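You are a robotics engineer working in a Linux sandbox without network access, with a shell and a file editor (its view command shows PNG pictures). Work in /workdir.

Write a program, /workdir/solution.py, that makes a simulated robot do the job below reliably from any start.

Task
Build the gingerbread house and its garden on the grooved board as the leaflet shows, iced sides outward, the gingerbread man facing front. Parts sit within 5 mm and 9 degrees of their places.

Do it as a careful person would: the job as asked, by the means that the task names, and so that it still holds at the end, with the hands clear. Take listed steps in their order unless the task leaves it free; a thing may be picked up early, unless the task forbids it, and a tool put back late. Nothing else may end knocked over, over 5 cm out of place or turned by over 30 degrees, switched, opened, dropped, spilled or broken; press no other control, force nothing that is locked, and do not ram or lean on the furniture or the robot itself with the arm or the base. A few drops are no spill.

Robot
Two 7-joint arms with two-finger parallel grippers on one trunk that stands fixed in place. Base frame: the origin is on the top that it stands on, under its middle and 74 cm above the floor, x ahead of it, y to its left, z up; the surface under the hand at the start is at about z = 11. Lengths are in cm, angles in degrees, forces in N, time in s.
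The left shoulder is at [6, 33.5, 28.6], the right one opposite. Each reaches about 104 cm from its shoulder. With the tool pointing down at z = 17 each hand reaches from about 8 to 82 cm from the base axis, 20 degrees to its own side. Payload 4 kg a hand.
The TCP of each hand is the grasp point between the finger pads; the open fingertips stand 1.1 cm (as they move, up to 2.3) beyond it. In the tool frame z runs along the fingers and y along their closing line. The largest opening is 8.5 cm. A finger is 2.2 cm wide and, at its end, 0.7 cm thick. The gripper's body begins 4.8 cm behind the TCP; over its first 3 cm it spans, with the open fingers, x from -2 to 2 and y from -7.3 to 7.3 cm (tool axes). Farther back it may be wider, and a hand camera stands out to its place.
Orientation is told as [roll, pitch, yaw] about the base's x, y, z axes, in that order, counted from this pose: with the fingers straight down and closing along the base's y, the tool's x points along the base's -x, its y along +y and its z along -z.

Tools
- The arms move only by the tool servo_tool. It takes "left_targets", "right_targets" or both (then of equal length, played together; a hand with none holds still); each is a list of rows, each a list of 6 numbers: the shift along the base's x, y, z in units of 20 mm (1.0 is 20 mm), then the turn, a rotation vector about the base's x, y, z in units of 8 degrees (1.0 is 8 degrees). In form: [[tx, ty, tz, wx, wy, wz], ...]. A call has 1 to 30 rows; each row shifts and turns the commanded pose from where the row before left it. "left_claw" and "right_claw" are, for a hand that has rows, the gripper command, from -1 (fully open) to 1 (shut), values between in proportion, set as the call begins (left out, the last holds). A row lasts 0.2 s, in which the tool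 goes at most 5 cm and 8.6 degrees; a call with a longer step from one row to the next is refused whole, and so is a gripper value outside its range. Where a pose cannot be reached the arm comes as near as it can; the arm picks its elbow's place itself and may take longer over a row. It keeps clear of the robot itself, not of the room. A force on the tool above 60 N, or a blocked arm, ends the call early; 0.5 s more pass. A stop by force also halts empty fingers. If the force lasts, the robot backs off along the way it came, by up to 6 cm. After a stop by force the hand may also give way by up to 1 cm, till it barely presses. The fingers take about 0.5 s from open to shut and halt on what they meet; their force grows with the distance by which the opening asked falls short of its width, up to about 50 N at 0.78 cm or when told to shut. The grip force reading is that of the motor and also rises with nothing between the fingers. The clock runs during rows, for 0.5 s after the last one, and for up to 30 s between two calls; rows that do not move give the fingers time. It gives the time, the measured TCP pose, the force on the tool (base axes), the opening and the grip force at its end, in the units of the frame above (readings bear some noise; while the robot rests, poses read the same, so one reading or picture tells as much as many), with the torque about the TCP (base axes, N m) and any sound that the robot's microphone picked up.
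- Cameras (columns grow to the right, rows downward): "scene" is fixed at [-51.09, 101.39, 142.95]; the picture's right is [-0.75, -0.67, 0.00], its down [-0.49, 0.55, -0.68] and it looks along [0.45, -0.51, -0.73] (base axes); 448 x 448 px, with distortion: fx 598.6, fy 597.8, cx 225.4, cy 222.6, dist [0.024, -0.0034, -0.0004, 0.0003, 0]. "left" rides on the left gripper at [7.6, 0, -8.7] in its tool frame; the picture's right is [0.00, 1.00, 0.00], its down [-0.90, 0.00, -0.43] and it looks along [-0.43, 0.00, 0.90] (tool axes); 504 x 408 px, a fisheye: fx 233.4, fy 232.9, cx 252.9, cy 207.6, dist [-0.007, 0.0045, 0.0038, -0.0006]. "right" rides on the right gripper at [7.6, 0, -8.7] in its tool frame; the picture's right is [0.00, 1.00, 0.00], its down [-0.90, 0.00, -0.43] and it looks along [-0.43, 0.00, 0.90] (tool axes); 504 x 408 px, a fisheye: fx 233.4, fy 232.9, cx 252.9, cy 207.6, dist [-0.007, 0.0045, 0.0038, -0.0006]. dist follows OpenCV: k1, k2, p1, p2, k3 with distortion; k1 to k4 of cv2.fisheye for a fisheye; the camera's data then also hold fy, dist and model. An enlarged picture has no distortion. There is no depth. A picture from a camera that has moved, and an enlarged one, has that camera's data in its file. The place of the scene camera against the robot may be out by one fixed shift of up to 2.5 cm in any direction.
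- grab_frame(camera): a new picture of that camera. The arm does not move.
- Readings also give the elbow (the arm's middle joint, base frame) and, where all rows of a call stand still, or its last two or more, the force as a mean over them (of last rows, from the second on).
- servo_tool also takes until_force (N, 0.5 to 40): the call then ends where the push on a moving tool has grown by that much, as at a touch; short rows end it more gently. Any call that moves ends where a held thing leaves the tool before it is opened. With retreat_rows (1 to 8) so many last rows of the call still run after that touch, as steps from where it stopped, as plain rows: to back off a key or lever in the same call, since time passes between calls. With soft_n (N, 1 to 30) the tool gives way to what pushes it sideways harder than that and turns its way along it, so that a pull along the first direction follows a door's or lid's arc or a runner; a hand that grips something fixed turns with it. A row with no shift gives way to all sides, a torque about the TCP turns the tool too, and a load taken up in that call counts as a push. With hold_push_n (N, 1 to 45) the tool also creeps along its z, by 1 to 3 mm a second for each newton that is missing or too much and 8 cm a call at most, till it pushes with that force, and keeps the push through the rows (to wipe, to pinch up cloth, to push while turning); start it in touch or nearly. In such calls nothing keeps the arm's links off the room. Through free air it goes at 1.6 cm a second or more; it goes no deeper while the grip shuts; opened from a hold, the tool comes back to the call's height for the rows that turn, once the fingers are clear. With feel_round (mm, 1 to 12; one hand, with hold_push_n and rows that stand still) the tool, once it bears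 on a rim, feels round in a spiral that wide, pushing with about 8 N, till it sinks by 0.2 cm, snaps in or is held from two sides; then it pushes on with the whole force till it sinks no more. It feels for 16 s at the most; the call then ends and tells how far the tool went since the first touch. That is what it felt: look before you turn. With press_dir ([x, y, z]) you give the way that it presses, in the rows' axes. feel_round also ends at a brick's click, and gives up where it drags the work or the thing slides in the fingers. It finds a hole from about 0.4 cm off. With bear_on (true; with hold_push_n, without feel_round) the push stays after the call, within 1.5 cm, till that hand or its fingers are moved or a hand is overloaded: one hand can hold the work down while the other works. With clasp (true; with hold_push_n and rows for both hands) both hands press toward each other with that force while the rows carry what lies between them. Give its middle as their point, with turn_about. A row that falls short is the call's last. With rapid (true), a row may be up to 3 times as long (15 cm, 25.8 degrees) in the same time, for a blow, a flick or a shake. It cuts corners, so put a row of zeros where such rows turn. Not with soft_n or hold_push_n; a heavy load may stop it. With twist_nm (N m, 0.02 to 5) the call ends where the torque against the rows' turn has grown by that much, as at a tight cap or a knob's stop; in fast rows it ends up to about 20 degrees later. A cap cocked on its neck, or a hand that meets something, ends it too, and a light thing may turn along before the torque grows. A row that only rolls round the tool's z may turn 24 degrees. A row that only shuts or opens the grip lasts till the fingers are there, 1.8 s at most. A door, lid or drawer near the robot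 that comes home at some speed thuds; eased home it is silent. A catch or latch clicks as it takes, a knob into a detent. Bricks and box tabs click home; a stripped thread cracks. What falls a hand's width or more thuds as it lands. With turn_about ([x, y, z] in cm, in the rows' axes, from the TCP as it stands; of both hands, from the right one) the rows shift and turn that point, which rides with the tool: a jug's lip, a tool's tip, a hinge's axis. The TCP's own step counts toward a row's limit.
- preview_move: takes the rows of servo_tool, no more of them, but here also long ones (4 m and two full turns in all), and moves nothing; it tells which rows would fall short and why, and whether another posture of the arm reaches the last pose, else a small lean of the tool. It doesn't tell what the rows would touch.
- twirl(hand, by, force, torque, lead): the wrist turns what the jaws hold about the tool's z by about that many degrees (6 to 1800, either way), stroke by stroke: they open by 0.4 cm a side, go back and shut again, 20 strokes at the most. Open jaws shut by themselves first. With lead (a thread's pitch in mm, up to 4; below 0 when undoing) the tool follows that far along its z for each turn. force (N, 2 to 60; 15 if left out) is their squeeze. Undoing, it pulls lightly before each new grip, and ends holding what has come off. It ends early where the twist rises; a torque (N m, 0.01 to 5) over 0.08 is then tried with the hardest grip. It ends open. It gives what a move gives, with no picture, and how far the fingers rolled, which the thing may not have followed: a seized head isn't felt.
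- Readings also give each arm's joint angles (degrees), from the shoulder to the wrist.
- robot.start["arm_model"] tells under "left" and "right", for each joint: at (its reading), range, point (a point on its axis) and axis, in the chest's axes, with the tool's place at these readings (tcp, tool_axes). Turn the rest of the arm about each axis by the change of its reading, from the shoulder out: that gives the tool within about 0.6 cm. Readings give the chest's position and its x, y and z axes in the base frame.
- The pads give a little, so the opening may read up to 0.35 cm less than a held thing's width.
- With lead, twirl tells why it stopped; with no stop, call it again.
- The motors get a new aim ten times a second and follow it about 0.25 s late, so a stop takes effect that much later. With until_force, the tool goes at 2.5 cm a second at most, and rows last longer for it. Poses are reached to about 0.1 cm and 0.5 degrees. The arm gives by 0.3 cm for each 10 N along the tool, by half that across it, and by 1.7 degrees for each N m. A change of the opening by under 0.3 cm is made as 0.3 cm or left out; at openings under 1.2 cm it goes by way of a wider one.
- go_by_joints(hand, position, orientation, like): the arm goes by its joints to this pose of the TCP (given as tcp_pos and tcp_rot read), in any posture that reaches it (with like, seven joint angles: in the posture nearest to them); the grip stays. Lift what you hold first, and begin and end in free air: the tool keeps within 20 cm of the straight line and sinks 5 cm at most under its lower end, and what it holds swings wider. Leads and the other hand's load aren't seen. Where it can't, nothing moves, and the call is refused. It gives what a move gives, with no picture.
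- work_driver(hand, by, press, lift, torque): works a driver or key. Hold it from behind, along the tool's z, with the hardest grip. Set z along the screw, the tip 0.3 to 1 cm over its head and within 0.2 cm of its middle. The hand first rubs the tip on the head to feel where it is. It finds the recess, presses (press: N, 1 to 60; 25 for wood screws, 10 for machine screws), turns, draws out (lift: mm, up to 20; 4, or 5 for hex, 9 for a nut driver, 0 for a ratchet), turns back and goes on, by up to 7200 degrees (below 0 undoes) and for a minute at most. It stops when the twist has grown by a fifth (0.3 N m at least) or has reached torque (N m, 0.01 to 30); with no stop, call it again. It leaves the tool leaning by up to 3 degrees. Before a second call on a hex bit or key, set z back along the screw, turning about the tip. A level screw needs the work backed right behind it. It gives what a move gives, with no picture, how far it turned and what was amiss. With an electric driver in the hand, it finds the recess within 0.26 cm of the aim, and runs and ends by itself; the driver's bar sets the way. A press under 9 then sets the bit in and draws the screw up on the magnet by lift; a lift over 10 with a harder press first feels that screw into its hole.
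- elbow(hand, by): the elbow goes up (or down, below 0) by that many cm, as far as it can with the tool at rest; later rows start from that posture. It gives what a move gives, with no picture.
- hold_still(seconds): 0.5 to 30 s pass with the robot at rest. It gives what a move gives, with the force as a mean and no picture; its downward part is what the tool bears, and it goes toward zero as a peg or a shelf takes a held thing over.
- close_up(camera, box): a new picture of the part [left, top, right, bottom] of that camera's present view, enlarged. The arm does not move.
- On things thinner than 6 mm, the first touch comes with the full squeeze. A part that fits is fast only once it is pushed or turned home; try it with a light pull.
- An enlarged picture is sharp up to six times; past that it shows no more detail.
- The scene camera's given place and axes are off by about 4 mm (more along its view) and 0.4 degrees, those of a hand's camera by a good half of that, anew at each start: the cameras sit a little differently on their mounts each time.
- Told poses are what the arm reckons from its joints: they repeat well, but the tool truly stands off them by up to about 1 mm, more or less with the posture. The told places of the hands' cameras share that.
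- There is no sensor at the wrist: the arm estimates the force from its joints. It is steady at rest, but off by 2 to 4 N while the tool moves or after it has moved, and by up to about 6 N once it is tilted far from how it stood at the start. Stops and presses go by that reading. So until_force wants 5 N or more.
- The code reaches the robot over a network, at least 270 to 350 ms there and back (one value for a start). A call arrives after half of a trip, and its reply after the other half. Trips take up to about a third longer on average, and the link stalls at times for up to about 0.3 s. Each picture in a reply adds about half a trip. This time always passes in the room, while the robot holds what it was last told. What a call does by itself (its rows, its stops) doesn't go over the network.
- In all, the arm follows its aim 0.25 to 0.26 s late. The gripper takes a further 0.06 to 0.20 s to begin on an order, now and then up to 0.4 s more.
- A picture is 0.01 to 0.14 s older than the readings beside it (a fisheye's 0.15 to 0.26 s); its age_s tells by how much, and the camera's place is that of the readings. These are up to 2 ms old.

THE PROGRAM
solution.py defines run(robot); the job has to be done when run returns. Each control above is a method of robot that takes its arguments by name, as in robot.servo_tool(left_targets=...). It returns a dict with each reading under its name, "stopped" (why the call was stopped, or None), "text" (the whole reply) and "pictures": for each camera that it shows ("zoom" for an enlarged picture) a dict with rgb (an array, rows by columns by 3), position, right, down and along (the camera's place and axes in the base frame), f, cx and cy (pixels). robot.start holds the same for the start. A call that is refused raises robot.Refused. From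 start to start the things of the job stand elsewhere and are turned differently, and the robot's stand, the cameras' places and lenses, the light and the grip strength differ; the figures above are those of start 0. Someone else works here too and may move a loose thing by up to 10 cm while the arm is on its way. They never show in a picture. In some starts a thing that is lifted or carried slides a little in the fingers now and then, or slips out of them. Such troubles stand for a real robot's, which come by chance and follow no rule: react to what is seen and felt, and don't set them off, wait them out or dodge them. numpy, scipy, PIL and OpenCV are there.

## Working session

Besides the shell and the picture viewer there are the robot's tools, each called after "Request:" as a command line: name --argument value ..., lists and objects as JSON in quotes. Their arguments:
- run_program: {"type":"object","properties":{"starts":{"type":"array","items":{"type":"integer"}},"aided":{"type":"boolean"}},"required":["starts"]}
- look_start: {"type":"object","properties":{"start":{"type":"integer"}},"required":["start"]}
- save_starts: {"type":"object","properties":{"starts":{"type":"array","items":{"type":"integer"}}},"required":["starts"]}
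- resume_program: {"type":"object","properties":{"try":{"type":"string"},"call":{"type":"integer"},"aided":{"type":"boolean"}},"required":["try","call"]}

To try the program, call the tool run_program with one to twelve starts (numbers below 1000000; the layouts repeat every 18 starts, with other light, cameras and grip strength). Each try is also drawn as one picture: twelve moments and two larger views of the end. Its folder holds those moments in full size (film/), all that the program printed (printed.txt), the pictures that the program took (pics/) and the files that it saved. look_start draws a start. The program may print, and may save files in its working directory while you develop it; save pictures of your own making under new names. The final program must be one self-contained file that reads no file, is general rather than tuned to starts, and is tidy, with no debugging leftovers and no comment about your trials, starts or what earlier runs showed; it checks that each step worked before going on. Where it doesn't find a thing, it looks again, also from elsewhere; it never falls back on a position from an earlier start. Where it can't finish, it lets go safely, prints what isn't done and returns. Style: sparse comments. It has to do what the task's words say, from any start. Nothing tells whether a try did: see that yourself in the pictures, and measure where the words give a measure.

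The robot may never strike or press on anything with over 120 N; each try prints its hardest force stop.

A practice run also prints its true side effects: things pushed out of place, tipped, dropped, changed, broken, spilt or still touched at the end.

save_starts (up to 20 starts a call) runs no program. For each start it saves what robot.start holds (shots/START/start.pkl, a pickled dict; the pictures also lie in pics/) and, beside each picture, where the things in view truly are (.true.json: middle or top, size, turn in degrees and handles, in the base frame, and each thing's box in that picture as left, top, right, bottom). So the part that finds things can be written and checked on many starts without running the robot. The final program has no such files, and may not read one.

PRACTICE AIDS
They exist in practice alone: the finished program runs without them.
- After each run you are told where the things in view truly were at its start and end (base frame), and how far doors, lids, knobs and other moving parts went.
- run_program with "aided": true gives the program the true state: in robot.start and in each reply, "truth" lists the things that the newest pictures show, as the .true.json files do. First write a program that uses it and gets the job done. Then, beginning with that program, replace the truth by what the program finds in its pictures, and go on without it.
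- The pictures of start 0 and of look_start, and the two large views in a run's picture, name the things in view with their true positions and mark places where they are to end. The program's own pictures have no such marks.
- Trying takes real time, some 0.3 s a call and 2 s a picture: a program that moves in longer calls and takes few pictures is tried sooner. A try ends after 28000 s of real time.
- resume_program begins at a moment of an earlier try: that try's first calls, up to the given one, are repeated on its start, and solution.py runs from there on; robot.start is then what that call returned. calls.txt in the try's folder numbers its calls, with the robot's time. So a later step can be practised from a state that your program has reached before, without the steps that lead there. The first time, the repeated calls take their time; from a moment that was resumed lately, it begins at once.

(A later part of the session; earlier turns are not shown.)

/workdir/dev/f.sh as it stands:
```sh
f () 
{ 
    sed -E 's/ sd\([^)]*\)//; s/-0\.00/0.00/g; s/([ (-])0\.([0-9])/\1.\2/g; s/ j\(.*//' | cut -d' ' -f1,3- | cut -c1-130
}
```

Request:
run_program --starts '[19,28,29,30,33,35,36,40,42,43,44,50]' --aided true

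```text
start 19: the program ran to its end; ended at 894 s after 492 calls; force stops 0; side effects: none; picture: runs/021_start19/film.png
truly, at the start (base frame, cm): grooved board middle [33.5, 22.1, 0.9], turned -92.0 degrees; doorway gable middle [43.5, 48.5, 6.7], turned -90.0 degrees; plain gable middle [43.5, -6.5, 6.7], turned -90.0 degrees; biscuit door middle [38.5, 41.7, 3.1], turned -90.0 degrees; gingerbread man middle [38.5, -0.3, 3.9], turned -90.0 degrees; window wall middle [38.5, 51.7, 4.1], turned -90.0 degrees; lower tree half middle [33.5, 43.9, 4.3], turned -90.0 degrees; upper tree half middle [33.5, 53.1, 4.4], turned -90.0 degrees; biscuit fence middle [28.5, 52.5, 2.5], turned -90.0 degrees; candy post middle [38.5, 60.3, 3.2], turned 134.0 degrees; window wall middle [38.5, -9.7, 4.1], turned -90.0 degrees; lower tree half middle [33.5, -1.9, 4.3], turned -90.0 degrees; upper tree half middle [33.5, -11.1, 4.4], turned -90.0 degrees; biscuit fence middle [28.5, -10.5, 2.5], turned -90.0 degrees; candy post middle [54.4, -4.5, 3.2], turned 85.0 degrees; roof panel middle [14.6, 65.8, 1.3], turned -90.0 degrees
truly, at the end (base frame, cm): grooved board middle [33.5, 22.1, 0.9], turned -92.0 degrees; doorway gable middle [32.3, 22.1, 6.9], turned -92.0 degrees; plain gable middle [43.6, 21.8, 6.9], turned 88.0 degrees; biscuit door middle [30.1, 24.3, 3.3], turned 179.0 degrees; gingerbread man middle [27.4, 18.0, 4.1], turned -91.0 degrees; window wall middle [38.2, 27.1, 4.3], turned 178.0 degrees; lower tree half middle [29.0, 32.8, 4.5], turned -91.0 degrees; upper tree half middle [29.0, 32.8, 5.8], turned 179.0 degrees; biscuit fence middle [22.9, 30.9, 2.7], turned -91.0 degrees; candy post middle [22.8, 25.0, 3.8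], turned 43.0 degrees; window wall middle [37.9, 16.8, 4.3], turned -2.0 degrees; lower tree half middle [28.4, 11.6, 4.5], turned -91.0 degrees; upper tree half middle [28.4, 11.6, 5.8], turned 178.0 degrees; biscuit fence middle [22.4, 13.8, 2.7], turned -92.0 degrees; candy post middle [22.6, 19.7, 3.8], turned 53.0 degrees; roof panel middle [38.1, 26.2, 11.2], turned -92.0 degrees
The house and its garden are built.
placed 17

start 28: the program ran to its end; ended at 828 s after 477 calls; force stops 0; side effects: none; picture: runs/021_start28/film.png
truly, at the start (base frame, cm): grooved board middle [32.7, 0.8, 0.9], turned -95.0 degrees; doorway gable middle [38.5, 28.5, 6.7], turned -90.0 degrees; plain gable middle [38.5, -26.5, 6.7], turned -90.0 degrees; biscuit door middle [33.5, 21.7, 3.1], turned -90.0 degrees; gingerbread man middle [33.5, -20.3, 3.9], turned -90.0 degrees; window wall middle [33.5, 31.7, 4.1], turned -90.0 degrees; lower tree half middle [28.5, 23.9, 4.3], turned -90.0 degrees; upper tree half middle [28.5, 33.1, 4.4], turned -90.0 degrees; biscuit fence middle [23.5, 32.5, 2.5], turned -90.0 degrees; candy post middle [42.3, 21.9, 3.2], turned -157.0 degrees; window wall middle [33.5, -29.7, 4.1], turned -90.0 degrees; lower tree half middle [28.5, -21.9, 4.3], turned -90.0 degrees; upper tree half middle [28.5, -31.1, 4.4], turned -90.0 degrees; biscuit fence middle [23.5, -30.5, 2.5], turned -90.0 degrees; candy post middle [11.8, -13.0, 3.2], turned -120.0 degrees; roof panel middle [33.4, 47.0, 1.3], turned -111.0 degrees
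truly, at the end (base frame, cm): grooved board middle [32.7, 0.8, 0.9], turned -95.0 degrees; doorway gable middle [31.5, 0.9, 6.9], turned -95.0 degrees; plain gable middle [42.8, -0.1, 6.9], turned 85.0 degrees; biscuit door middle [29.5, 3.3, 3.3], turned 175.0 degrees; gingerbread man middle [26.3, -2.9, 4.1], turned -95.0 degrees; window wall middle [37.7, 5.5, 4.3], turned 176.0 degrees; lower tree half middle [28.8, 11.8, 4.5], turned -95.0 degrees; upper tree half middle [28.7, 11.8, 5.8], turned 175.0 degrees; biscuit fence middle [22.6, 10.2, 2.7], turned -95.0 degrees; candy post middle [22.2, 4.4, 3.8], turned 169.0 degrees; lower tree half middle [27.0, -9.4, 4.5], turned -95.0 degrees; upper tree half middle [27.0, -9.4, 5.8], turned 175.0 degrees; biscuit fence middle [21.2, -6.8, 2.7], turned -95.0 degrees; candy post middle [21.7, -1.0, 3.8], turned -124.0 degrees; roof panel middle [37.4, 4.7, 11.2], turned -95.0 degrees; roof panel middle [36.7, -3.9, 11.2], turned 85.0 degrees
The house and its garden are built.
placed 17

start 29: the program ran to its end; ended at 732 s after 449 calls; force stops 0; side effects: none; picture: runs/021_start29/film.png
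truly, at the start (base frame, cm): grooved board middle [37.4, 6.7, 0.9], turned -97.0 degrees; doorway gable middle [43.5, 33.5, 6.7], turned -90.0 degrees; plain gable middle [43.5, -21.5, 6.7], turned -90.0 degrees; biscuit door middle [38.5, 26.7, 3.1], turned -90.0 degrees; gingerbread man middle [38.5, -15.3, 3.9], turned -90.0 degrees; window wall middle [38.5, 36.7, 4.1], turned -90.0 degrees; lower tree half middle [33.5, 28.9, 4.3], turned -90.0 degrees; upper tree half middle [33.5, 38.1, 4.4], turned -90.0 degrees; biscuit fence middle [28.5, 37.5, 2.5], turned -90.0 degrees; candy post middle [50.4, 37.4, 3.2], turned 50.0 degrees; window wall middle [38.5, -24.7, 4.1], turned -90.0 degrees; lower tree half middle [33.5, -16.9, 4.3], turned -90.0 degrees; upper tree half middle [33.5, -26.1, 4.4], turned -90.0 degrees; biscuit fence middle [28.5, -25.5, 2.5], turned -90.0 degrees; candy post middle [43.1, -34.5, 3.2], turned 72.0 degrees; roof panel middle [21.0, 53.2, 1.3], turned 104.0 degrees
truly, at the end (base frame, cm): grooved board middle [37.4, 6.7, 0.9], turned -97.0 degrees; doorway gable middle [36.3, 6.8, 6.9], turned -97.0 degrees; plain gable middle [47.5, 5.5, 6.9], turned 83.0 degrees; biscuit door middle [34.3, 9.3, 3.3], turned 173.0 degrees; gingerbread man middle [30.9, 3.2, 4.1], turned -97.0 degrees; window wall middle [42.5, 11.3, 4.3], turned 173.0 degrees; lower tree half middle [33.9, 17.8, 4.5], turned -97.0 degrees; upper tree half middle [33.9, 17.8, 5.8], turned 173.0 degrees; biscuit fence middle [27.7, 16.4, 2.7], turned 83.0 degrees; candy post middle [27.0, 10.6, 3.8], turned 13.0 degrees; window wall middle [41.4, 1.0, 4.3], turned -7.0 degrees; lower tree half middle [31.4, -3.3, 4.5], turned -97.0 degrees; upper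 tree half middle [31.4, -3.3, 5.8], turned 173.0 degrees; biscuit fence middle [25.7, -0.5, 2.7], turned -97.0 degrees; candy post middle [26.4, 5.2, 3.8], turned 126.0 degrees; roof panel middle [42.4, 10.4, 11.2], turned 83.0 degrees
The house and its garden are built.
placed 17

start 30: the program ran to its end; ended at 773 s after 468 calls; force stops 0; side effects: none; picture: runs/021_start30/film.png
truly, at the start (base frame, cm): grooved board middle [32.5, 2.3, 0.9], turned -85.0 degrees; doorway gable middle [43.5, 28.5, 6.7], turned -90.0 degrees; plain gable middle [43.5, -26.5, 6.7], turned -90.0 degrees; biscuit door middle [38.5, 21.7, 3.1], turned -90.0 degrees; gingerbread man middle [38.5, -20.3, 3.9], turned -90.0 degrees; window wall middle [38.5, 31.7, 4.1], turned -90.0 degrees; lower tree half middle [33.5, 23.9, 4.3], turned -90.0 degrees; upper tree half middle [33.5, 33.1, 4.4], turned -90.0 degrees; biscuit fence middle [28.5, 32.5, 2.5], turned -90.0 degrees; candy post middle [44.5, 42.3, 3.2], turned -58.0 degrees; window wall middle [38.5, -29.7, 4.1], turned -90.0 degrees; lower tree half middle [33.5, -21.9, 4.3], turned -90.0 degrees; upper tree half middle [33.5, -31.1, 4.4], turned -90.0 degrees; biscuit fence middle [28.5, -30.5, 2.5], turned -90.0 degrees; candy post middle [40.6, -40.4, 3.2], turned 158.0 degrees; roof panel middle [26.4, 51.4, 1.3], turned 23.0 degrees
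truly, at the end (base frame, cm): grooved board middle [32.5, 2.3, 0.9], turned -85.0 degrees; doorway gable middle [31.3, 2.2, 6.9], turned -85.0 degrees; plain gable middle [42.6, 3.1, 6.9], turned 95.0 degrees; biscuit door middle [28.9, 4.2, 3.3], turned -175.0 degrees; gingerbread man middle [26.9, -2.4, 4.1], turned -86.0 degrees; window wall middle [36.6, 7.8, 4.3], turned -175.0 degrees; lower tree half middle [26.8, 12.5, 4.5], turned -85.0 degrees; upper tree half middle [26.7, 12.5, 5.8], turned -175.0 degrees; biscuit fence middle [21.0, 9.9, 2.7], turned -85.0 degrees; candy post middle [21.5, 4.1, 3.8], turned -114.0 degrees; window wall middle [37.5, -2.5, 4.3], turned 5.0 degrees; lower tree half middle [28.6, -8.7, 4.5], turned -85.0 degrees; upper tree half middle [28.6, -8.7, 5.8], turned -175.0 degrees; biscuit fence middle [22.5, -7.1, 2.7], turned -85.0 degrees; candy post middle [22.0, -1.3, 3.8], turned -137.0 degrees; roof panel middle [36.6, 7.0, 11.2], turned -85.0 degrees
The house and its garden are built.
placed 17

start 33: the program ran to its end; ended at 773 s after 462 calls; force stops 0; side effects: none; picture: runs/021_start33/film.png
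truly, at the start (base frame, cm): grooved board middle [33.3, 16.3, 0.9], turned -93.0 degrees; doorway gable middle [38.5, 43.5, 6.7], turned -90.0 degrees; plain gable middle [38.5, -11.5, 6.7], turned -90.0 degrees; biscuit door middle [33.5, 36.7, 3.1], turned -90.0 degrees; gingerbread man middle [33.5, -5.3, 3.9], turned -90.0 degrees; window wall middle [33.5, 46.7, 4.1], turned -90.0 degrees; lower tree half middle [28.5, 38.9, 4.3], turned -90.0 degrees; upper tree half middle [28.5, 48.1, 4.4], turned -90.0 degrees; biscuit fence middle [23.5, 47.5, 2.5], turned -90.0 degrees; candy post middle [19.4, 59.4, 3.2], turned -174.0 degrees; window wall middle [33.5, -14.7, 4.1], turned -90.0 degrees; lower tree half middle [28.5, -6.9, 4.3], turned -90.0 degrees; upper tree half middle [28.5, -16.1, 4.4], turned -90.0 degrees; biscuit fence middle [23.5, -15.5, 2.5], turned -90.0 degrees; candy post middle [9.0, 19.0, 3.2], turned -46.0 degrees; roof panel middle [6.2, 47.5, 1.3], turned 155.0 degrees
truly, at the end (base frame, cm): grooved board middle [33.3, 16.3, 0.9], turned -93.0 degrees; doorway gable middle [32.1, 16.3, 6.9], turned -93.0 degrees; plain gable middle [43.4, 15.7, 6.9], turned 87.0 degrees; biscuit door middle [30.0, 18.6, 3.3], turned 177.0 degrees; gingerbread man middle [27.1, 12.4, 4.1], turned -93.0 degrees; window wall middle [38.1, 21.2, 4.3], turned 177.0 degrees; lower tree half middle [29.0, 27.1, 4.5], turned 87.0 degrees; upper tree half middle [29.0, 27.1, 5.8], turned 177.0 degrees; biscuit fence middle [22.9, 25.3, 2.7], turned 87.0 degrees; candy post middle [22.6, 19.5, 3.8], turned 63.0 degrees; window wall middle [37.6, 10.9, 4.3], turned -3.0 degrees; lower tree half middle [27.9, 5.9, 4.5], turned -93.0 degrees; upper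 tree half middle [28.0, 5.9, 5.8], turned 177.0 degrees; biscuit fence middle [22.1, 8.3, 2.7], turned -93.0 degrees; candy post middle [22.3, 14.1, 3.8], turned -20.0 degrees; roof panel middle [38.0, 20.3, 11.2], turned 87.0 degrees
The house and its garden are built.
placed 17

start 35: the program ran to its end; ended at 748 s after 453 calls; force stops 0; side effects: none; picture: runs/021_start35/film.png
truly, at the start (base frame, cm): grooved board middle [32.3, 5.1, 0.9], turned -96.0 degrees; doorway gable middle [38.5, 33.5, 6.7], turned -90.0 degrees; plain gable middle [38.5, -21.5, 6.7], turned -90.0 degrees; biscuit door middle [33.5, 26.7, 3.1], turned -90.0 degrees; gingerbread man middle [33.5, -15.3, 3.9], turned -90.0 degrees; window wall middle [33.5, 36.7, 4.1], turned -90.0 degrees; lower tree half middle [28.5, 28.9, 4.3], turned -90.0 degrees; upper tree half middle [28.5, 38.1, 4.4], turned -90.0 degrees; biscuit fence middle [23.5, 37.5, 2.5], turned -90.0 degrees; candy post middle [51.3, 35.7, 3.2], turned 56.0 degrees; window wall middle [33.5, -24.7, 4.1], turned -90.0 degrees; lower tree half middle [28.5, -16.9, 4.3], turned -90.0 degrees; upper tree half middle [28.5, -26.1, 4.4], turned -90.0 degrees; biscuit fence middle [23.5, -25.5, 2.5], turned -90.0 degrees; candy post middle [15.7, -10.6, 3.2], turned -159.0 degrees; roof panel middle [43.6, 54.2, 1.3], turned 46.0 degrees
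truly, at the end (base frame, cm): grooved board middle [32.3, 5.1, 0.9], turned -96.0 degrees; doorway gable middle [31.2, 5.2, 6.9], turned -95.0 degrees; plain gable middle [42.4, 4.1, 6.9], turned 85.0 degrees; biscuit door middle [29.1, 7.7, 3.3], turned 175.0 degrees; gingerbread man middle [25.9, 1.5, 4.1], turned -95.0 degrees; window wall middle [37.3, 9.8, 4.3], turned 175.0 degrees; lower tree half middle [28.5, 16.2, 4.5], turned -95.0 degrees; upper tree half middle [28.5, 16.2, 5.8], turned 174.0 degrees; biscuit fence middle [22.4, 14.7, 2.7], turned 84.0 degrees; candy post middle [21.8, 8.8, 3.8], turned -9.0 degrees; window wall middle [36.4, -0.5, 4.3], turned -6.0 degrees; lower tree half middle [26.5, -5.0, 4.5], turned -95.0 degrees; upper tree half middle [26.5, -5.0, 5.8], turned 174.0 degrees; biscuit fence middle [20.8, -2.3, 2.7], turned -95.0 degrees; candy post middle [21.3, 3.4, 3.8], turned -164.0 degrees; roof panel middle [37.2, 9.0, 11.2], turned -95.0 degrees
The house and its garden are built.
placed 17

start 36: the program ran to its end; ended at 788 s after 459 calls; force stops 0; side effects: none; picture: runs/021_start36/film.png
truly, at the start (base frame, cm): grooved board middle [37.9, 1.7, 0.9], turned -91.0 degrees; doorway gable middle [43.5, 28.5, 6.7], turned -90.0 degrees; plain gable middle [43.5, -26.5, 6.7], turned -90.0 degrees; biscuit door middle [38.5, 21.7, 3.1], turned -90.0 degrees; gingerbread man middle [38.5, -20.3, 3.9], turned -90.0 degrees; window wall middle [38.5, 31.7, 4.1], turned -90.0 degrees; lower tree half middle [33.5, 23.9, 4.3], turned -90.0 degrees; upper tree half middle [33.5, 33.1, 4.4], turned -90.0 degrees; biscuit fence middle [28.5, 32.5, 2.5], turned -90.0 degrees; candy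 post middle [15.1, 23.5, 3.2], turned -112.0 degrees; window wall middle [38.5, -29.7, 4.1], turned -90.0 degrees; lower tree half middle [33.5, -21.9, 4.3], turned -90.0 degrees; upper tree half middle [33.5, -31.1, 4.4], turned -90.0 degrees; biscuit fence middle [28.5, -30.5, 2.5], turned -90.0 degrees; candy post middle [17.4, 8.3, 3.2], turned 29.0 degrees; roof panel middle [36.2, 48.7, 1.3], turned -36.0 degrees
truly, at the end (base frame, cm): grooved board middle [37.9, 1.7, 0.9], turned -91.0 degrees; doorway gable middle [36.8, 1.7, 6.9], turned -91.0 degrees; plain gable middle [48.1, 1.5, 6.9], turned 89.0 degrees; biscuit door middle [34.5, 4.0, 3.3], turned 179.0 degrees; gingerbread man middle [31.8, -2.4, 4.1], turned -91.0 degrees; window wall middle [42.6, 6.8, 4.3], turned 179.0 degrees; lower tree half middle [33.3, 12.4, 4.5], turned -91.0 degrees; upper tree half middle [33.3, 12.4, 5.8], turned 179.0 degrees; biscuit fence middle [27.3, 10.4, 2.7], turned -91.0 degrees; candy post middle [27.1, -0.8, 3.8], turned -143.0 degrees; window wall middle [42.4, -3.5, 4.3], turned -1.0 degrees; lower tree half middle [32.9, -8.8, 4.5], turned -91.0 degrees; upper tree half middle [32.9, -8.8, 5.8], turned 179.0 degrees; biscuit fence middle [27.0, -6.6, 2.7], turned -91.0 degrees; candy post middle [27.2, 4.6, 3.8], turned 28.0 degrees; roof panel middle [42.5, 5.9, 11.2], turned -91.0 degrees
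The house and its garden are built.
placed 17

start 40: the program ran to its end; ended at 757 s after 445 calls; force stops 0; side effects: none; picture: runs/021_start40/film.png
truly, at the start (base frame, cm): grooved board middle [33.6, 13.5, 0.9], turned -90.0 degrees; doorway gable middle [43.5, 38.5, 6.7], turned -90.0 degrees; plain gable middle [43.5, -16.5, 6.7], turned -90.0 degrees; biscuit door middle [38.5, 31.7, 3.1], turned -90.0 degrees; gingerbread man middle [38.5, -10.3, 3.9], turned -90.0 degrees; window wall middle [38.5, 41.7, 4.1], turned -90.0 degrees; lower tree half middle [33.5, 33.9, 4.3], turned -90.0 degrees; upper tree half middle [33.5, 43.1, 4.4], turned -90.0 degrees; biscuit fence middle [28.5, 42.5, 2.5], turned -90.0 degrees; candy post middle [15.6, 46.3, 3.2], turned -4.0 degrees; window wall middle [38.5, -19.7, 4.1], turned -90.0 degrees; lower tree half middle [33.5, -11.9, 4.3], turned -90.0 degrees; upper tree half middle [33.5, -21.1, 4.4], turned -90.0 degrees; biscuit fence middle [28.5, -20.5, 2.5], turned -90.0 degrees; candy post middle [31.3, -6.1, 3.2], turned -27.0 degrees; roof panel middle [36.0, 61.4, 1.3], turned -15.0 degrees
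truly, at the end (base frame, cm): grooved board middle [33.6, 13.5, 0.9], turned -90.0 degrees; doorway gable middle [32.4, 13.4, 6.9], turned -90.0 degrees; plain gable middle [44.2, 13.5, 6.9], turned 90.0 degrees; biscuit door middle [30.2, 15.6, 3.3], turned -179.0 degrees; gingerbread man middle [27.6, 9.2, 4.1], turned -90.0 degrees; window wall middle [38.1, 18.6, 4.3], turned -180.0 degrees; lower tree half middle [28.7, 24.0, 4.5], turned -90.0 degrees; upper tree half middle [28.7, 24.0, 5.8], turned -179.0 degrees; biscuit fence middle [22.8, 21.9, 2.7], turned 90.0 degrees; candy post middle [22.8, 16.1, 3.8], turned 177.0 degrees; window wall middle [38.2, 8.4, 4.3], turned 0.0 degrees; lower tree half middle [28.9, 2.8, 4.5], turned -90.0 degrees; upper tree half middle [28.9, 2.9, 5.8], turned -180.0 degrees; biscuit fence middle [22.9, 4.9, 2.7], turned -90.0 degrees; candy post middle [22.8, 10.7, 3.8], turned -26.0 degrees; roof panel middle [38.1, 17.8, 11.2], turned -90.0 degrees
The house and its garden are built.
placed 17

start 42: the program ran to its end; ended at 1570 s after 759 calls; force stops 0; side effects: gb fence1 broken; picture: runs/021_start42/film.png
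truly, at the start (base frame, cm): grooved board middle [25.0, -0.6, 0.9], turned -90.0 degrees; doorway gable middle [33.5, 28.5, 6.7], turned -90.0 degrees; plain gable middle [33.5, -26.5, 6.7], turned -90.0 degrees; biscuit door middle [28.5, 21.7, 3.1], turned -90.0 degrees; gingerbread man middle [28.5, -20.3, 3.9], turned -90.0 degrees; window wall middle [28.5, 31.7, 4.1], turned -90.0 degrees; lower tree half middle [23.5, 23.9, 4.3], turned -90.0 degrees; upper tree half middle [23.5, 33.1, 4.4], turned -90.0 degrees; biscuit fence middle [18.5, 32.5, 2.5], turned -90.0 degrees; candy post middle [37.3, 24.1, 3.2], turned 34.0 degrees; window wall middle [28.5, -29.7, 4.1], turned -90.0 degrees; lower tree half middle [23.5, -21.9, 4.3], turned -90.0 degrees; upper tree half middle [23.5, -31.1, 4.4], turned -90.0 degrees; biscuit fence middle [18.5, -30.5, 2.5], turned -90.0 degrees; candy post middle [55.6, -36.1, 3.2], turned 45.0 degrees; roof panel middle [11.2, 47.3, 1.3], turned -120.0 degrees
truly, at the end (base frame, cm): grooved board middle [25.0, -0.6, 0.9], turned -90.0 degrees; doorway gable middle [23.8, -0.6, 6.9], turned -90.0 degrees; plain gable middle [35.2, -0.6, 6.9], turned 90.0 degrees; biscuit door middle [21.6, 1.7, 3.3], turned -180.0 degrees; gingerbread man middle [19.0, -4.8, 4.1], turned -90.0 degrees; lower tree half middle [20.2, 10.0, 4.5], turned -90.0 degrees; upper tree half middle [20.2, -11.1, 5.8], turned 0.0 degrees; biscuit fence middle [14.2, -9.1, 2.7], turned 90.0 degrees; candy post middle [14.2, 2.1, 3.8], turned -26.0 degrees; window wall middle [29.6, -5.7, 4.3], turned 0.0 degrees; lower tree half middle [20.2, -11.2, 4.5], turned -90.0 degrees; upper tree half middle [20.2, 10.1, 5.8], turned -180.0 degrees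; biscuit fence middle [-869.9, 1340.0, -6071.9], turned -90.0 degrees; candy post middle [14.2, -3.2, 3.8], turned 135.0 degrees; roof panel middle [29.3, 3.7, 11.2], turned 90.0 degrees; roof panel middle [29.5, -4.9, 11.2], turned -90.0 degrees
Not in place: fence
placed 16

start 43: the program ran to its end; ended at 454 s after 238 calls; force stops 0; side effects: gb chimney broken; picture: runs/021_start43/film.png
truly, at the start (base frame, cm): grooved board middle [21.3, -6.1, 0.9], turned -89.0 degrees; doorway gable middle [28.5, 23.5, 6.7], turned -90.0 degrees; plain gable middle [28.5, -31.5, 6.7], turned -90.0 degrees; biscuit door middle [23.5, 16.7, 3.1], turned -90.0 degrees; gingerbread man middle [23.5, -25.3, 3.9], turned -90.0 degrees; window wall middle [23.5, 26.7, 4.1], turned -90.0 degrees; lower tree half middle [18.5, 18.9, 4.3], turned -90.0 degrees; upper tree half middle [18.5, 28.1, 4.4], turned -90.0 degrees; biscuit fence middle [13.5, 27.5, 2.5], turned -90.0 degrees; window wall middle [23.5, -34.7, 4.1], turned -90.0 degrees; lower tree half middle [18.5, -26.9, 4.3], turned -90.0 degrees; upper tree half middle [18.5, -36.1, 4.4], turned -90.0 degrees; biscuit fence middle [13.5, -35.5, 2.5], turned -90.0 degrees; candy post middle [34.3, -25.0, 3.2], turned 109.0 degrees; roof panel middle [32.8, 43.2, 1.3], turned 102.0 degrees; roof panel middle [42.4, -47.8, 1.3], turned -85.0 degrees
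truly, at the end (base frame, cm): grooved board middle [21.3, -6.1, 0.9], turned -89.0 degrees; doorway gable middle [20.1, -6.2, 6.9], turned -89.0 degrees; plain gable middle [31.4, -5.8, 6.9], turned 92.0 degrees; biscuit door middle [17.8, -4.0, 3.3], turned -179.0 degrees; gingerbread man middle [23.5, -25.3, 3.9], turned -90.0 degrees; window wall middle [26.0, -11.1, 4.3], turned 1.0 degrees; lower tree half middle [18.5, 18.9, 4.3], turned -90.0 degrees; upper tree half middle [18.5, 28.1, 4.4], turned -90.0 degrees; biscuit fence middle [13.5, 27.5, 2.5], turned -90.0 degrees; candy post middle [2.9, 7.4, 3.2], turned -44.0 degrees; window wall middle [25.6, -0.8, 4.3], turned -179.0 degrees; lower tree half middle [18.5, -26.9, 4.3], turned -90.0 degrees; upper tree half middle [18.5, -36.1, 4.4], turned -90.0 degrees; biscuit fence middle [13.5, -35.5, 2.5], turned -90.0 degrees; candy post middle [34.3, -25.0, 3.2], turned 109.0 degrees; roof panel middle [25.9, -10.3, 11.2], turned -88.0 degrees
The chimney has to wait: there is no way to reach it.
The lower tree has to wait: there is no way to reach it.
The man has to wait: there is no way to reach it.
The fence has to wait: there is no way to reach it.
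The post has to wait: there is no way to reach it.
Stopped: there is no clear way
Not in place: chimney, lower tree, lower tree, upper tree, upper tree, man, fence, fence, post, post
placed 7

start 44: the program ran to its end; ended at 744 s after 456 calls; force stops 0; side effects: none; picture: runs/021_start44/film.png
truly, at the start (base frame, cm): grooved board middle [33.6, 8.8, 0.9], turned -90.0 degrees; doorway gable middle [43.5, 38.5, 6.7], turned -90.0 degrees; plain gable middle [43.5, -16.5, 6.7], turned -90.0 degrees; biscuit door middle [38.5, 31.7, 3.1], turned -90.0 degrees; gingerbread man middle [38.5, -10.3, 3.9], turned -90.0 degrees; window wall middle [38.5, 41.7, 4.1], turned -90.0 degrees; lower tree half middle [33.5, 33.9, 4.3], turned -90.0 degrees; upper tree half middle [33.5, 43.1, 4.4], turned -90.0 degrees; biscuit fence middle [28.5, 42.5, 2.5], turned -90.0 degrees; candy post middle [15.4, 39.8, 3.2], turned 168.0 degrees; window wall middle [38.5, -19.7, 4.1], turned -90.0 degrees; lower tree half middle [33.5, -11.9, 4.3], turned -90.0 degrees; upper tree half middle [33.5, -21.1, 4.4], turned -90.0 degrees; biscuit fence middle [28.5, -20.5, 2.5], turned -90.0 degrees; candy post middle [21.4, -9.0, 3.2], turned 32.0 degrees; roof panel middle [27.4, 60.8, 1.3], turned -65.0 degrees
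truly, at the end (base frame, cm): grooved board middle [33.6, 8.8, 0.9], turned -90.0 degrees; doorway gable middle [32.5, 8.8, 6.9], turned -90.0 degrees; plain gable middle [43.8, 8.9, 6.9], turned 90.0 degrees; biscuit door middle [30.2, 11.0, 3.3], turned -180.0 degrees; gingerbread man middle [27.7, 4.6, 4.1], turned -90.0 degrees; window wall middle [38.2, 14.0, 4.3], turned -180.0 degrees; lower tree half middle [28.8, 19.4, 4.5], turned -90.0 degrees; upper tree half middle [28.7, 19.5, 5.8], turned -179.0 degrees; biscuit fence middle [22.8, 17.3, 2.7], turned 90.0 degrees; candy post middle [22.8, 11.5, 3.8], turned 17.0 degrees; window wall middle [38.3, 3.7, 4.3], turned 0.0 degrees; lower tree half middle [28.9, -1.8, 4.5], turned -90.0 degrees; upper tree half middle [28.9, -1.8, 5.8], turned 180.0 degrees; biscuit fence middle [22.9, 0.2, 2.7], turned -90.0 degrees; candy post middle [22.9, 6.1, 3.8], turned 33.0 degrees; roof panel middle [38.0, 13.1, 11.2], turned -90.0 degrees
The house and its garden are built.
placed 17

start 50: the program ran to its end; ended at 946 s after 525 calls; force stops 0; side effects: none; picture: runs/021_start50/film.png
truly, at the start (base frame, cm): grooved board middle [21.2, -4.8, 0.9], turned -88.0 degrees; doorway gable middle [28.5, 23.5, 6.7], turned -90.0 degrees; plain gable middle [28.5, -31.5, 6.7], turned -90.0 degrees; biscuit door middle [23.5, 16.7, 3.1], turned -90.0 degrees; gingerbread man middle [23.5, -25.3, 3.9], turned -90.0 degrees; window wall middle [23.5, 26.7, 4.1], turned -90.0 degrees; lower tree half middle [18.5, 18.9, 4.3], turned -90.0 degrees; upper tree half middle [18.5, 28.1, 4.4], turned -90.0 degrees; biscuit fence middle [13.5, 27.5, 2.5], turned -90.0 degrees; candy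 post middle [20.9, 12.7, 3.2], turned 96.0 degrees; window wall middle [23.5, -34.7, 4.1], turned -90.0 degrees; lower tree half middle [18.5, -26.9, 4.3], turned -90.0 degrees; upper tree half middle [18.5, -36.1, 4.4], turned -90.0 degrees; biscuit fence middle [13.5, -35.5, 2.5], turned -90.0 degrees; candy post middle [28.9, -42.1, 3.2], turned 132.0 degrees; roof panel middle [21.1, 45.4, 1.3], turned -112.0 degrees
truly, at the end (base frame, cm): grooved board middle [21.2, -4.8, 0.9], turned -88.0 degrees; doorway gable middle [20.0, -4.9, 6.9], turned -88.0 degrees; plain gable middle [31.4, -4.5, 6.9], turned 92.0 degrees; biscuit door middle [17.7, -2.8, 3.3], turned -178.0 degrees; gingerbread man middle [15.3, -9.2, 4.1], turned -88.0 degrees; window wall middle [26.0, -9.8, 4.3], turned 2.0 degrees; lower tree half middle [16.0, 5.6, 4.5], turned -88.0 degrees; upper tree half middle [16.7, -15.6, 5.8], turned 2.0 degrees; biscuit fence middle [10.1, 3.3, 2.7], turned 92.0 degrees; candy post middle [10.3, -2.5, 3.8], turned 157.0 degrees; lower tree half middle [16.8, -15.6, 4.5], turned -88.0 degrees; upper tree half middle [16.0, 5.6, 5.8], turned -178.0 degrees; biscuit fence middle [10.7, -13.7, 2.7], turned -88.0 degrees; candy post middle [10.5, -7.9, 3.8], turned -106.0 degrees; roof panel middle [25.5, -0.4, 11.2], turned 92.0 degrees; roof panel middle [25.8, -9.0, 11.2], turned -88.0 degrees
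The house and its garden are built.
placed 17
```

```bash
cd /workdir; cp -r src dev/old021; cp dev/wrap.py dev/old021/; source dev/f.sh; grep -v -E "register|sighted" runs/021_start43/notes.txt | awk '$1>=185' | f
```

```text
186 released roof 80/92 (.09 .12 -.06)(-.7 -.4 .4)
186 plan == roof left g(-.2 -.3 3.4) z(.10 .18 -.98) at (33 43) to (3.5 4.5)
189 again (.02 -.01 .00)(.0 .0 -.2) T roof pane(-.11 -.02 .15) y0 t0
191 near (.01 .04 .00)(.0 .0 .0) T roof pane(-.10 .02 .15) y0 t0
193 grip 2.07 3.7N F(-.9 -.2 .8) 
198 inspect 204/292 (.05 .03 -.19)(-.4 2.2 -.7) T roof pane(.08 .01 .27) y1 t12 g2.07/3.1
203 hover 58/110 (-.01 .08 .00)(.2 .0 -.1) T roof pane(.08 -.15 .38) y1 t38 g2.07/3.4 L62
204 steer (.04 .06 -.01)(.2 .1 -.0) F(-1.0 1.1 1.5) 
208 released roof 103/108 (-.03 .02 -.13)(.2 .1 .3) T roof pane(.18 -.09 .18) y0 t40
211 plan == chimney right g(-1.1 .0 5.2) z(.56 .00 -.83) at (5 -42) to (40.1 23.6)
213 again (.01 -.07 .00)(.0 .0 .0)
215 near (.10 -.02 .00)(.0 .0 .0)
217 grip 2.65 .0N F(.0 -1.5 -.9) stopped in row 2 (right hand): the held thing left the tool; the commanded pose is now the measur
218 grip 2.65 .2N F(.0 -1.4 -.9) 
220 grip 2.65 .0N F(.0 -1.4 -.9) 
222 grip 2.55 .0N F(.0 -1.4 -1.0) 
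225 trouble there is nothing between the fingers
```

```bash
cd /workdir; source dev/f.sh; grep -v -E "register|sighted" runs/021_start42/notes.txt | awk '/== fence/{on=1} on' | f | head -170
```

```text
346 plan == fence right g(.3 -.0 4.5) z(-.26 .00 -.97) at (18 33) to (8.5 -10.8)
349 again (-.15 .02 .00)(.0 .0 -.1) T biscuit f(.18 .02 .00) y0 t0
351 near (.08 .00 .00)(.0 .0 .0) T biscuit f(.11 .02 .00) y0 t0
353 grip .68 3.4N F(.8 -.5 .0) 
358 inspect 83/107 (.12 -.07 -.07)(-.0 .2 .1) T biscuit f(.02 -.09 -.03) y-0 t15 g0.68/3.9
361 hover 68/71 (-.20 .04 .13)(.0 -.0 -.0) T biscuit f(-.01 -.06 -.06) y0 t0 g0.68/3.8 L68
362 steer (.03 .00 -.03)(.1 -.1 -.0) F(.3 .1 -2.3) 
363 steer (.07 -.01 -.01)(.1 -.1 -.0) F(.7 .3 -1.2) 
363 felt (.0, .0) 1.1
364 steer (-.22 -.02 .01)(.1 .3 -.0) F(.6 -3.5 -.1) 
364 felt (.0, .0) 2.2
365 steer (-.03 -.02 -.09)(.1 .3 .2) F(.8 -.3 -1.2) 
365 felt (.0, .0) 1.1
366 steer (-.04 -.02 -.07)(.1 .2 .2) F(.6 .0 -.9) 
366 felt (.0, .0) 1.4
367 steer (.12 -.01 .01)(-.1 -.3 .1) F(.1 .4 -.8) 
367 felt (.0, .0) 1.5
369 probe 35/37 (-.29 .01 -.16)(-.0 1.1 -.0) T biscuit f(-.07 -.06 .18) y-0 t3 g0.68/4.0 RISE -.16 dF 1.5
370 steer (.11 -.04 -.01)(-.1 -.5 .2) F(-.3 1.5 .1) 
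375 released fence 74/78 (.05 .02 -.10)(.3 -1.8 -1.4) T biscuit f(.10 -.09 .10) y1 t0
375 plan == fence left g(1.2 .0 4.4) z(.26 .00 -.97) at (18 -30) to (-8.5 -10.8)
377 again (.31 .17 .00)(.0 .0 .2) T biscuit f(-.13 -.11 .00) y0 t0
379 near (-.03 .07 .00)(-.0 -.0 -.0) T biscuit f(-.10 -.17 .00) y0 t0
381 grip .80 32.1N F(.0 1.4 -.5)  HEARD crash
387 inspect 21/95 (-.12 -.04 1.58)(-.0 -14.2 -.0) g0.80/32.5
387 trouble it is not seen in the fingers
390 inspect 14/126 (.44 .02 -.41)(.0 -5.8 -.0) g0.80/32.4
390 trouble it is not seen in the fingers
393 inspect 25/101 (.31 -.02 1.70)(-.0 -14.1 -.0) g0.80/31.3
393 trouble it is not seen in the fingers
396 inspect 22/95 (-.12 -.04 1.57)(-.0 -14.2 -.0) g0.80/31.5
396 trouble it is not seen in the fingers
399 inspect 14/115 (.06 .00 -.63)(-.0 .2 .0) g0.80/31.9
399 trouble it is not seen in the fingers
401 steer (-.04 -.01 .07)(-.2 -.2 -.2) F(.9 -.7 1.0) 
402 steer (.01 .03 .00)(-.1 -.2 -.2) F(.5 .3 2.0) 
402 felt (.0, .0) 1.0
403 steer (.00 .04 -.01)(.2 .0 .2) F(.5 .3 .8) 
403 felt (.0, .0) -.2
404 steer (.02 .04 -.04)(.2 .0 .2) F(.1 .0 1.1) 
404 felt (.0, .0) .1
405 steer (-.05 .03 -.01)(.2 .0 .2) F(.2 .4 .8) 
407 plan == fence left g(-.3 .0 4.1) z(.26 .00 -.97) at (19 -31) to (-8.5 -10.8)
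409 again (-.07 .02 .00)(-.0 .0 -.1)
411 near (.00 .00 .00)(.0 .0 .0)
413 grip .65 1.3N F(-2.8 .3 2.5) 
415 grip .59 .4N F(-.4 -.7 1.0) 
417 grip .44 .7N F(-.7 -.9 1.5) 
420 trouble there is nothing between the fingers
420 plan == fence left g(-.1 .0 4.1) z(.14 .00 -.99) at (19 -31) to (-8.5 -10.8)
422 again (-.07 .01 .00)(.0 -.0 .0)
424 near (.00 .00 .00)(.0 .0 .0)
426 grip .65 1.9N F(-2.3 .2 2.8) 
431 inspect 9/116 (-.18 -.01 -.15)(.0 -7.9 -.0) g0.59/0.1
431 trouble it is not seen in the fingers
431 plan == fence left g(-.1 .0 4.1) z(.14 .00 -.99) at (19 -30) to (-8.5 -10.8)
433 again (-.09 -.10 .00)(.0 -.0 .1)
435 near (.04 -.11 .00)(.0 .0 .1)
437 grip .59 1.4N F(-2.7 .7 1.5) 
439 grip .68 1.7N F(-1.8 -.1 2.7) 
444 inspect 11/114 (.73 .00 -.06)(.0 -7.9 -.0) g0.65/0.1
444 trouble it is not seen in the fingers
444 plan == fence left g(1.1 .0 4.3) z(.37 .00 -.93) at (18 -30) to (-8.5 -10.8)
446 again (.22 .16 .00)(-.0 -.0 -.1)
448 near (.00 .00 .00)(.0 .0 .0)
450 grip .59 1.3N F(-1.6 1.3 3.9) 
452 grip .59 .1N F(.8 .6 -.1) 
454 grip .44 .8N F(.2 .2 .9) 
457 trouble there is nothing between the fingers
457 plan == fence left g(-.1 .0 4.5) z(.14 .00 -.99) at (19 -31) to (-8.5 -10.8)
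459 again (-.08 -.05 .00)(.0 .0 .0)
461 near (.02 .11 .00)(-.0 -.0 -.0)
463 grip .59 1.0N F(-.5 .4 3.2) 
465 grip .65 .2N F(-.8 1.0 2.0) 
467 grip .48 .7N F(-.4 .7 2.8) 
470 trouble there is nothing between the fingers
470 plan == fence left g(-.1 .0 4.5) z(.14 .00 -.99) at (19 -31) to (-8.5 -10.8)
472 again (-.11 -.08 .00)(.0 -.0 .1)
474 near (.01 -.11 .00)(.0 .0 -.0)
476 grip .59 .1N F(1.6 .6 .8) 
478 grip .59 .0N F(1.6 .8 .9) 
480 grip .59 .0N F(1.4 .9 .9) 
483 trouble there is nothing between the fingers
483 plan == fence left g(1.2 .0 4.4) z(.26 .00 -.97) at (19 -30) to (-8.5 -10.8)
485 again (.12 .08 .00)(-.0 .0 -.1)
487 near (-.04 .08 .00)(-.0 -.0 -.0)
489 grip .59 1.2N F(-2.9 1.0 3.2) 
491 grip .68 1.1N F(-2.1 .8 2.2) 
493 grip .56 1.2N F(-2.8 -.1 2.1) 
496 trouble there is nothing between the fingers
496 plan == fence left g(1.2 .0 4.4) z(.26 .00 -.97) at (19 -31) to (-8.5 -10.8)
498 again (-.11 -.11 .00)(.0 -.0 .1)
500 near (.04 -.09 .00)(.0 .0 .1)
502 grip .59 1.1N F(-1.3 -1.7 2.6) 
504 grip .65 1.0N F(-2.2 .0 2.3) 
506 grip .56 1.0N F(-1.7 .0 2.7) 
509 trouble there is nothing between the fingers
509 plan == post right g(.0 -.0 6.6) z(.00 .00 -1.00) at (55 -36) to (2.7 -10.8)
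511 again (-.01 -.02 .00)(.0 .0 .0) T candy pos(.04 .14 .05) y45 t0
513 near (-.16 -.01 .00)(.0 .0 -.1) T candy pos(.04 .30 .05) y45 t0
515 grip 1.63 3.9N F(.3 -.6 -.7) 
520 inspect 42/55 (.27 -.08 -.10)(-.6 .1 .0) T candy pos(.07 -.12 .04) y45 t1 g1.63/4.4
523 hover 21/56 (-.06 .00 .03)(-.0 .0 .0) T candy pos(.09 -.13 .02) y45 t0 g1.63/4.4 L26
524 steer (.00 -.05 -.04)(-.1 .2 .3) F(.2 -.3 -.8) 
525 steer (.09 -.01 -.02)(-.1 .2 .2) F(.5 .0 -1.4) 
525 felt (.0, .0) -.6
526 steer (.06 .00 -.02)(-.1 .2 .2) F(-.1 .7 -1.3) 
526 felt (.0, .0) -.5
527 steer (-.07 -.05 .03)(-.1 .2 .3) F(-.2 .5 -.8) 
527 felt (.0, .0) .0
529 probe 24/55 (-.10 .10 -.13)(.9 -.9 -.0) T candy pos(-.03 -.05 .18) y45 t0 g1.63/4.7 RISE -.13 dF .0
530 steer (.04 .00 -.03)(-.0 -.1 -.2) F(.6 .3 -1.5) 
534 released post 34/69 (.07 .07 -.04)(.5 -.8 -.0) T candy pos(.04 -.07 .09) y45 t0
534 plan == post left g(.0 -.0 6.6) z(.00 .00 -1.00) at (37 24) to (-2.7 -10.8)
536 again (-.08 -.03 .00)(.0 .0 -.1) T candy pos(-.03 -.06 .05) y34 t0
538 near (-.11 .00 .00)(.0 .0 .1) T candy pos(-.02 .05 .05) y34 t0
540 grip 1.63 4.4N F(1.0 .4 .9) 
545 inspect 41/53 (.09 -.15 .06)(-.8 -.2 .0) T candy pos(.06 -.15 -.01) y34 t1 g1.63/4.2
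548 hover 31/55 (-.06 .09 .05)(-.0 .0 -.0) T candy pos(.02 -.17 -.07) y34 t1 g1.63/4.5 L31
549 steer (-.04 .05 -.03)(-.2 -.1 .0) F(.9 .1 1.3) 
550 steer (.02 .00 -.02)(-.2 -.1 .0) F(1.3 -.4 1.9) 
550 felt (.0, .0) .6
551 steer (-.02 .01 -.01)(-.2 -.1 .0) F(.9 -.1 1.5) 
551 felt (.0, .0) .2
552 steer (-.01 .02 .01)(-.2 -.1 .0) F(.5 .0 1.1) 
552 felt (.0, .0) -.2
554 probe 29/56 (.01 -.09 .06)(-.8 -.0 .0) T candy pos(.05 -.20 -.06) y34 t0 g1.63/4.1 RISE .06 dF -.2
555 steer (-.05 .03 .04)(-.2 -.1 -.0) F(.6 -.6 .8) 
559 released post 46/77 (-.09 .02 -.11)(.1 .7 .1) T candy pos(.17 -.10 .16) y34 t0
562 released doorway 14/14 (-.03 .10 -.02)(1.0 .6 -.2) T doorway g(.07 -.17 .05) y0 t0
562 released door 0/0 (.00 .00 .00)(.0 .0 .0) T biscuit d(.00 -.13 .05) y0 t0
562 released wall 0/0 (.00 .00 .00)(.0 .0 .0) T window wa(.04 -.02 -.01) y0 t0
562 released lower t 12/12 (.06 .04 -.05)(.1 -.2 .8) T lower tre(.06 -.16 .05) y-1 t0
562 released upper t 85/101 (-.06 .08 -.24)(.2 .3 -.9) T upper tre(.07 -.06 .11) y1 t0
562 released fence 82/92 (-.11 -.10 .00)(-.7 .9 .5) T biscuit f(.04 -.17 .00) y-0 t0
562 released plain g 16/16 (-.09 .11 -.11)(.7 .7 -.1) T plain gab(.06 -.02 .14) y0 t0
562 released man 52/59 (.06 -.11 -.10)(-.9 .2 1.8) T gingerbre(.04 -.05 .10) y-2 t0
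562 released wall 0/0 (.00 .00 .00)(.0 .0 .0) T window wa(.04 .00 -.01) y0 t0
562 released lower t 25/25 (-.01 .06 -.03)(.5 .5 -.9) T lower tre(.09 -.11 .03) y1 t0
562 released upper t 69/88 (-.11 .03 -.13)(-.6 .1 -1.2) T upper tre(-.07 -.23 .01) y1 t0
562 released roof 156/170 (-.09 .01 -.11)(.1 -.3 -.1)
562 released roof 142/147 (.02 -.22 -.14)(.0 -.1 -.1) T roof pane(-.09 -.10 .20) y-180 t40
562 released chimney 55/60 (-.10 -.12 -.16)(-1.1 2.2 .3)
562 released post 59/85 (.01 .13 .03)(1.0 -.0 -.0) T candy pos(.02 -.03 .02) y45 t0
562 released post 57/85 (-.06 -.09 .01)(-.5 .5 -.0) T candy pos(.11 -.04 .04) y34 t0
562 plan == fence left g(-.3 .0 4.1) z(.26 .00 -.97) at (18 -30) to (-8.5 -10.8)
564 again (.16 .05 .00)(-.0 .0 -.1)
566 near (.00 .00 .00)(.0 .0 .0)
568 grip .59 1.0N F(-1.2 .5 3.2) 
570 grip .65 1.3N F(-2.2 .5 2.1) 
572 grip .59 .3N F(.5 .2 4.0) 
575 trouble there is nothing between the fingers
575 plan == fence left g(-.3 .0 4.1) z(.26 .00 -.97) at (19 -31) to (-8.5 -10.8)
577 again (-.10 .02 .00)(-.0 .0 -.1)
579 near (-.04 .08 .00)(-.0 -.0 -.0)
581 grip .59 1.0N F(-3.1 1.8 2.6) 
583 grip .59 .1N F(-.5 .5 .7) 
585 grip .44 .9N F(-1.0 .9 1.1) 
588 trouble there is nothing between the fingers
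588 plan == fence left g(-.3 .0 4.1) z(.26 .00 -.97) at (19 -31) to (-8.5 -10.8)
590 again (.07 .05 .00)(.0 -.0 .0)
592 near (.00 .00 .00)(.0 .0 .0)
594 grip .65 1.2N F(-1.1 .5 2.5) 
596 grip .68 2.1N F(-1.7 .4 1.5) 
601 inspect 10/115 (.03 -.01 -.13)(.0 -13.4 -.0) g0.65/0.0
601 trouble it is not seen in the fingers
601 plan == fence left g(1.2 .0 4.4) z(.26 .00 -.97) at (19 -31) to (-8.5 -10.8)
603 again (-.07 -.03 .00)(-.0 .0 -.1)
605 near (-.08 .02 .00)(-.0 -.0 -.0)
607 grip .59 1.3N F(-1.6 .5 2.0) 
```

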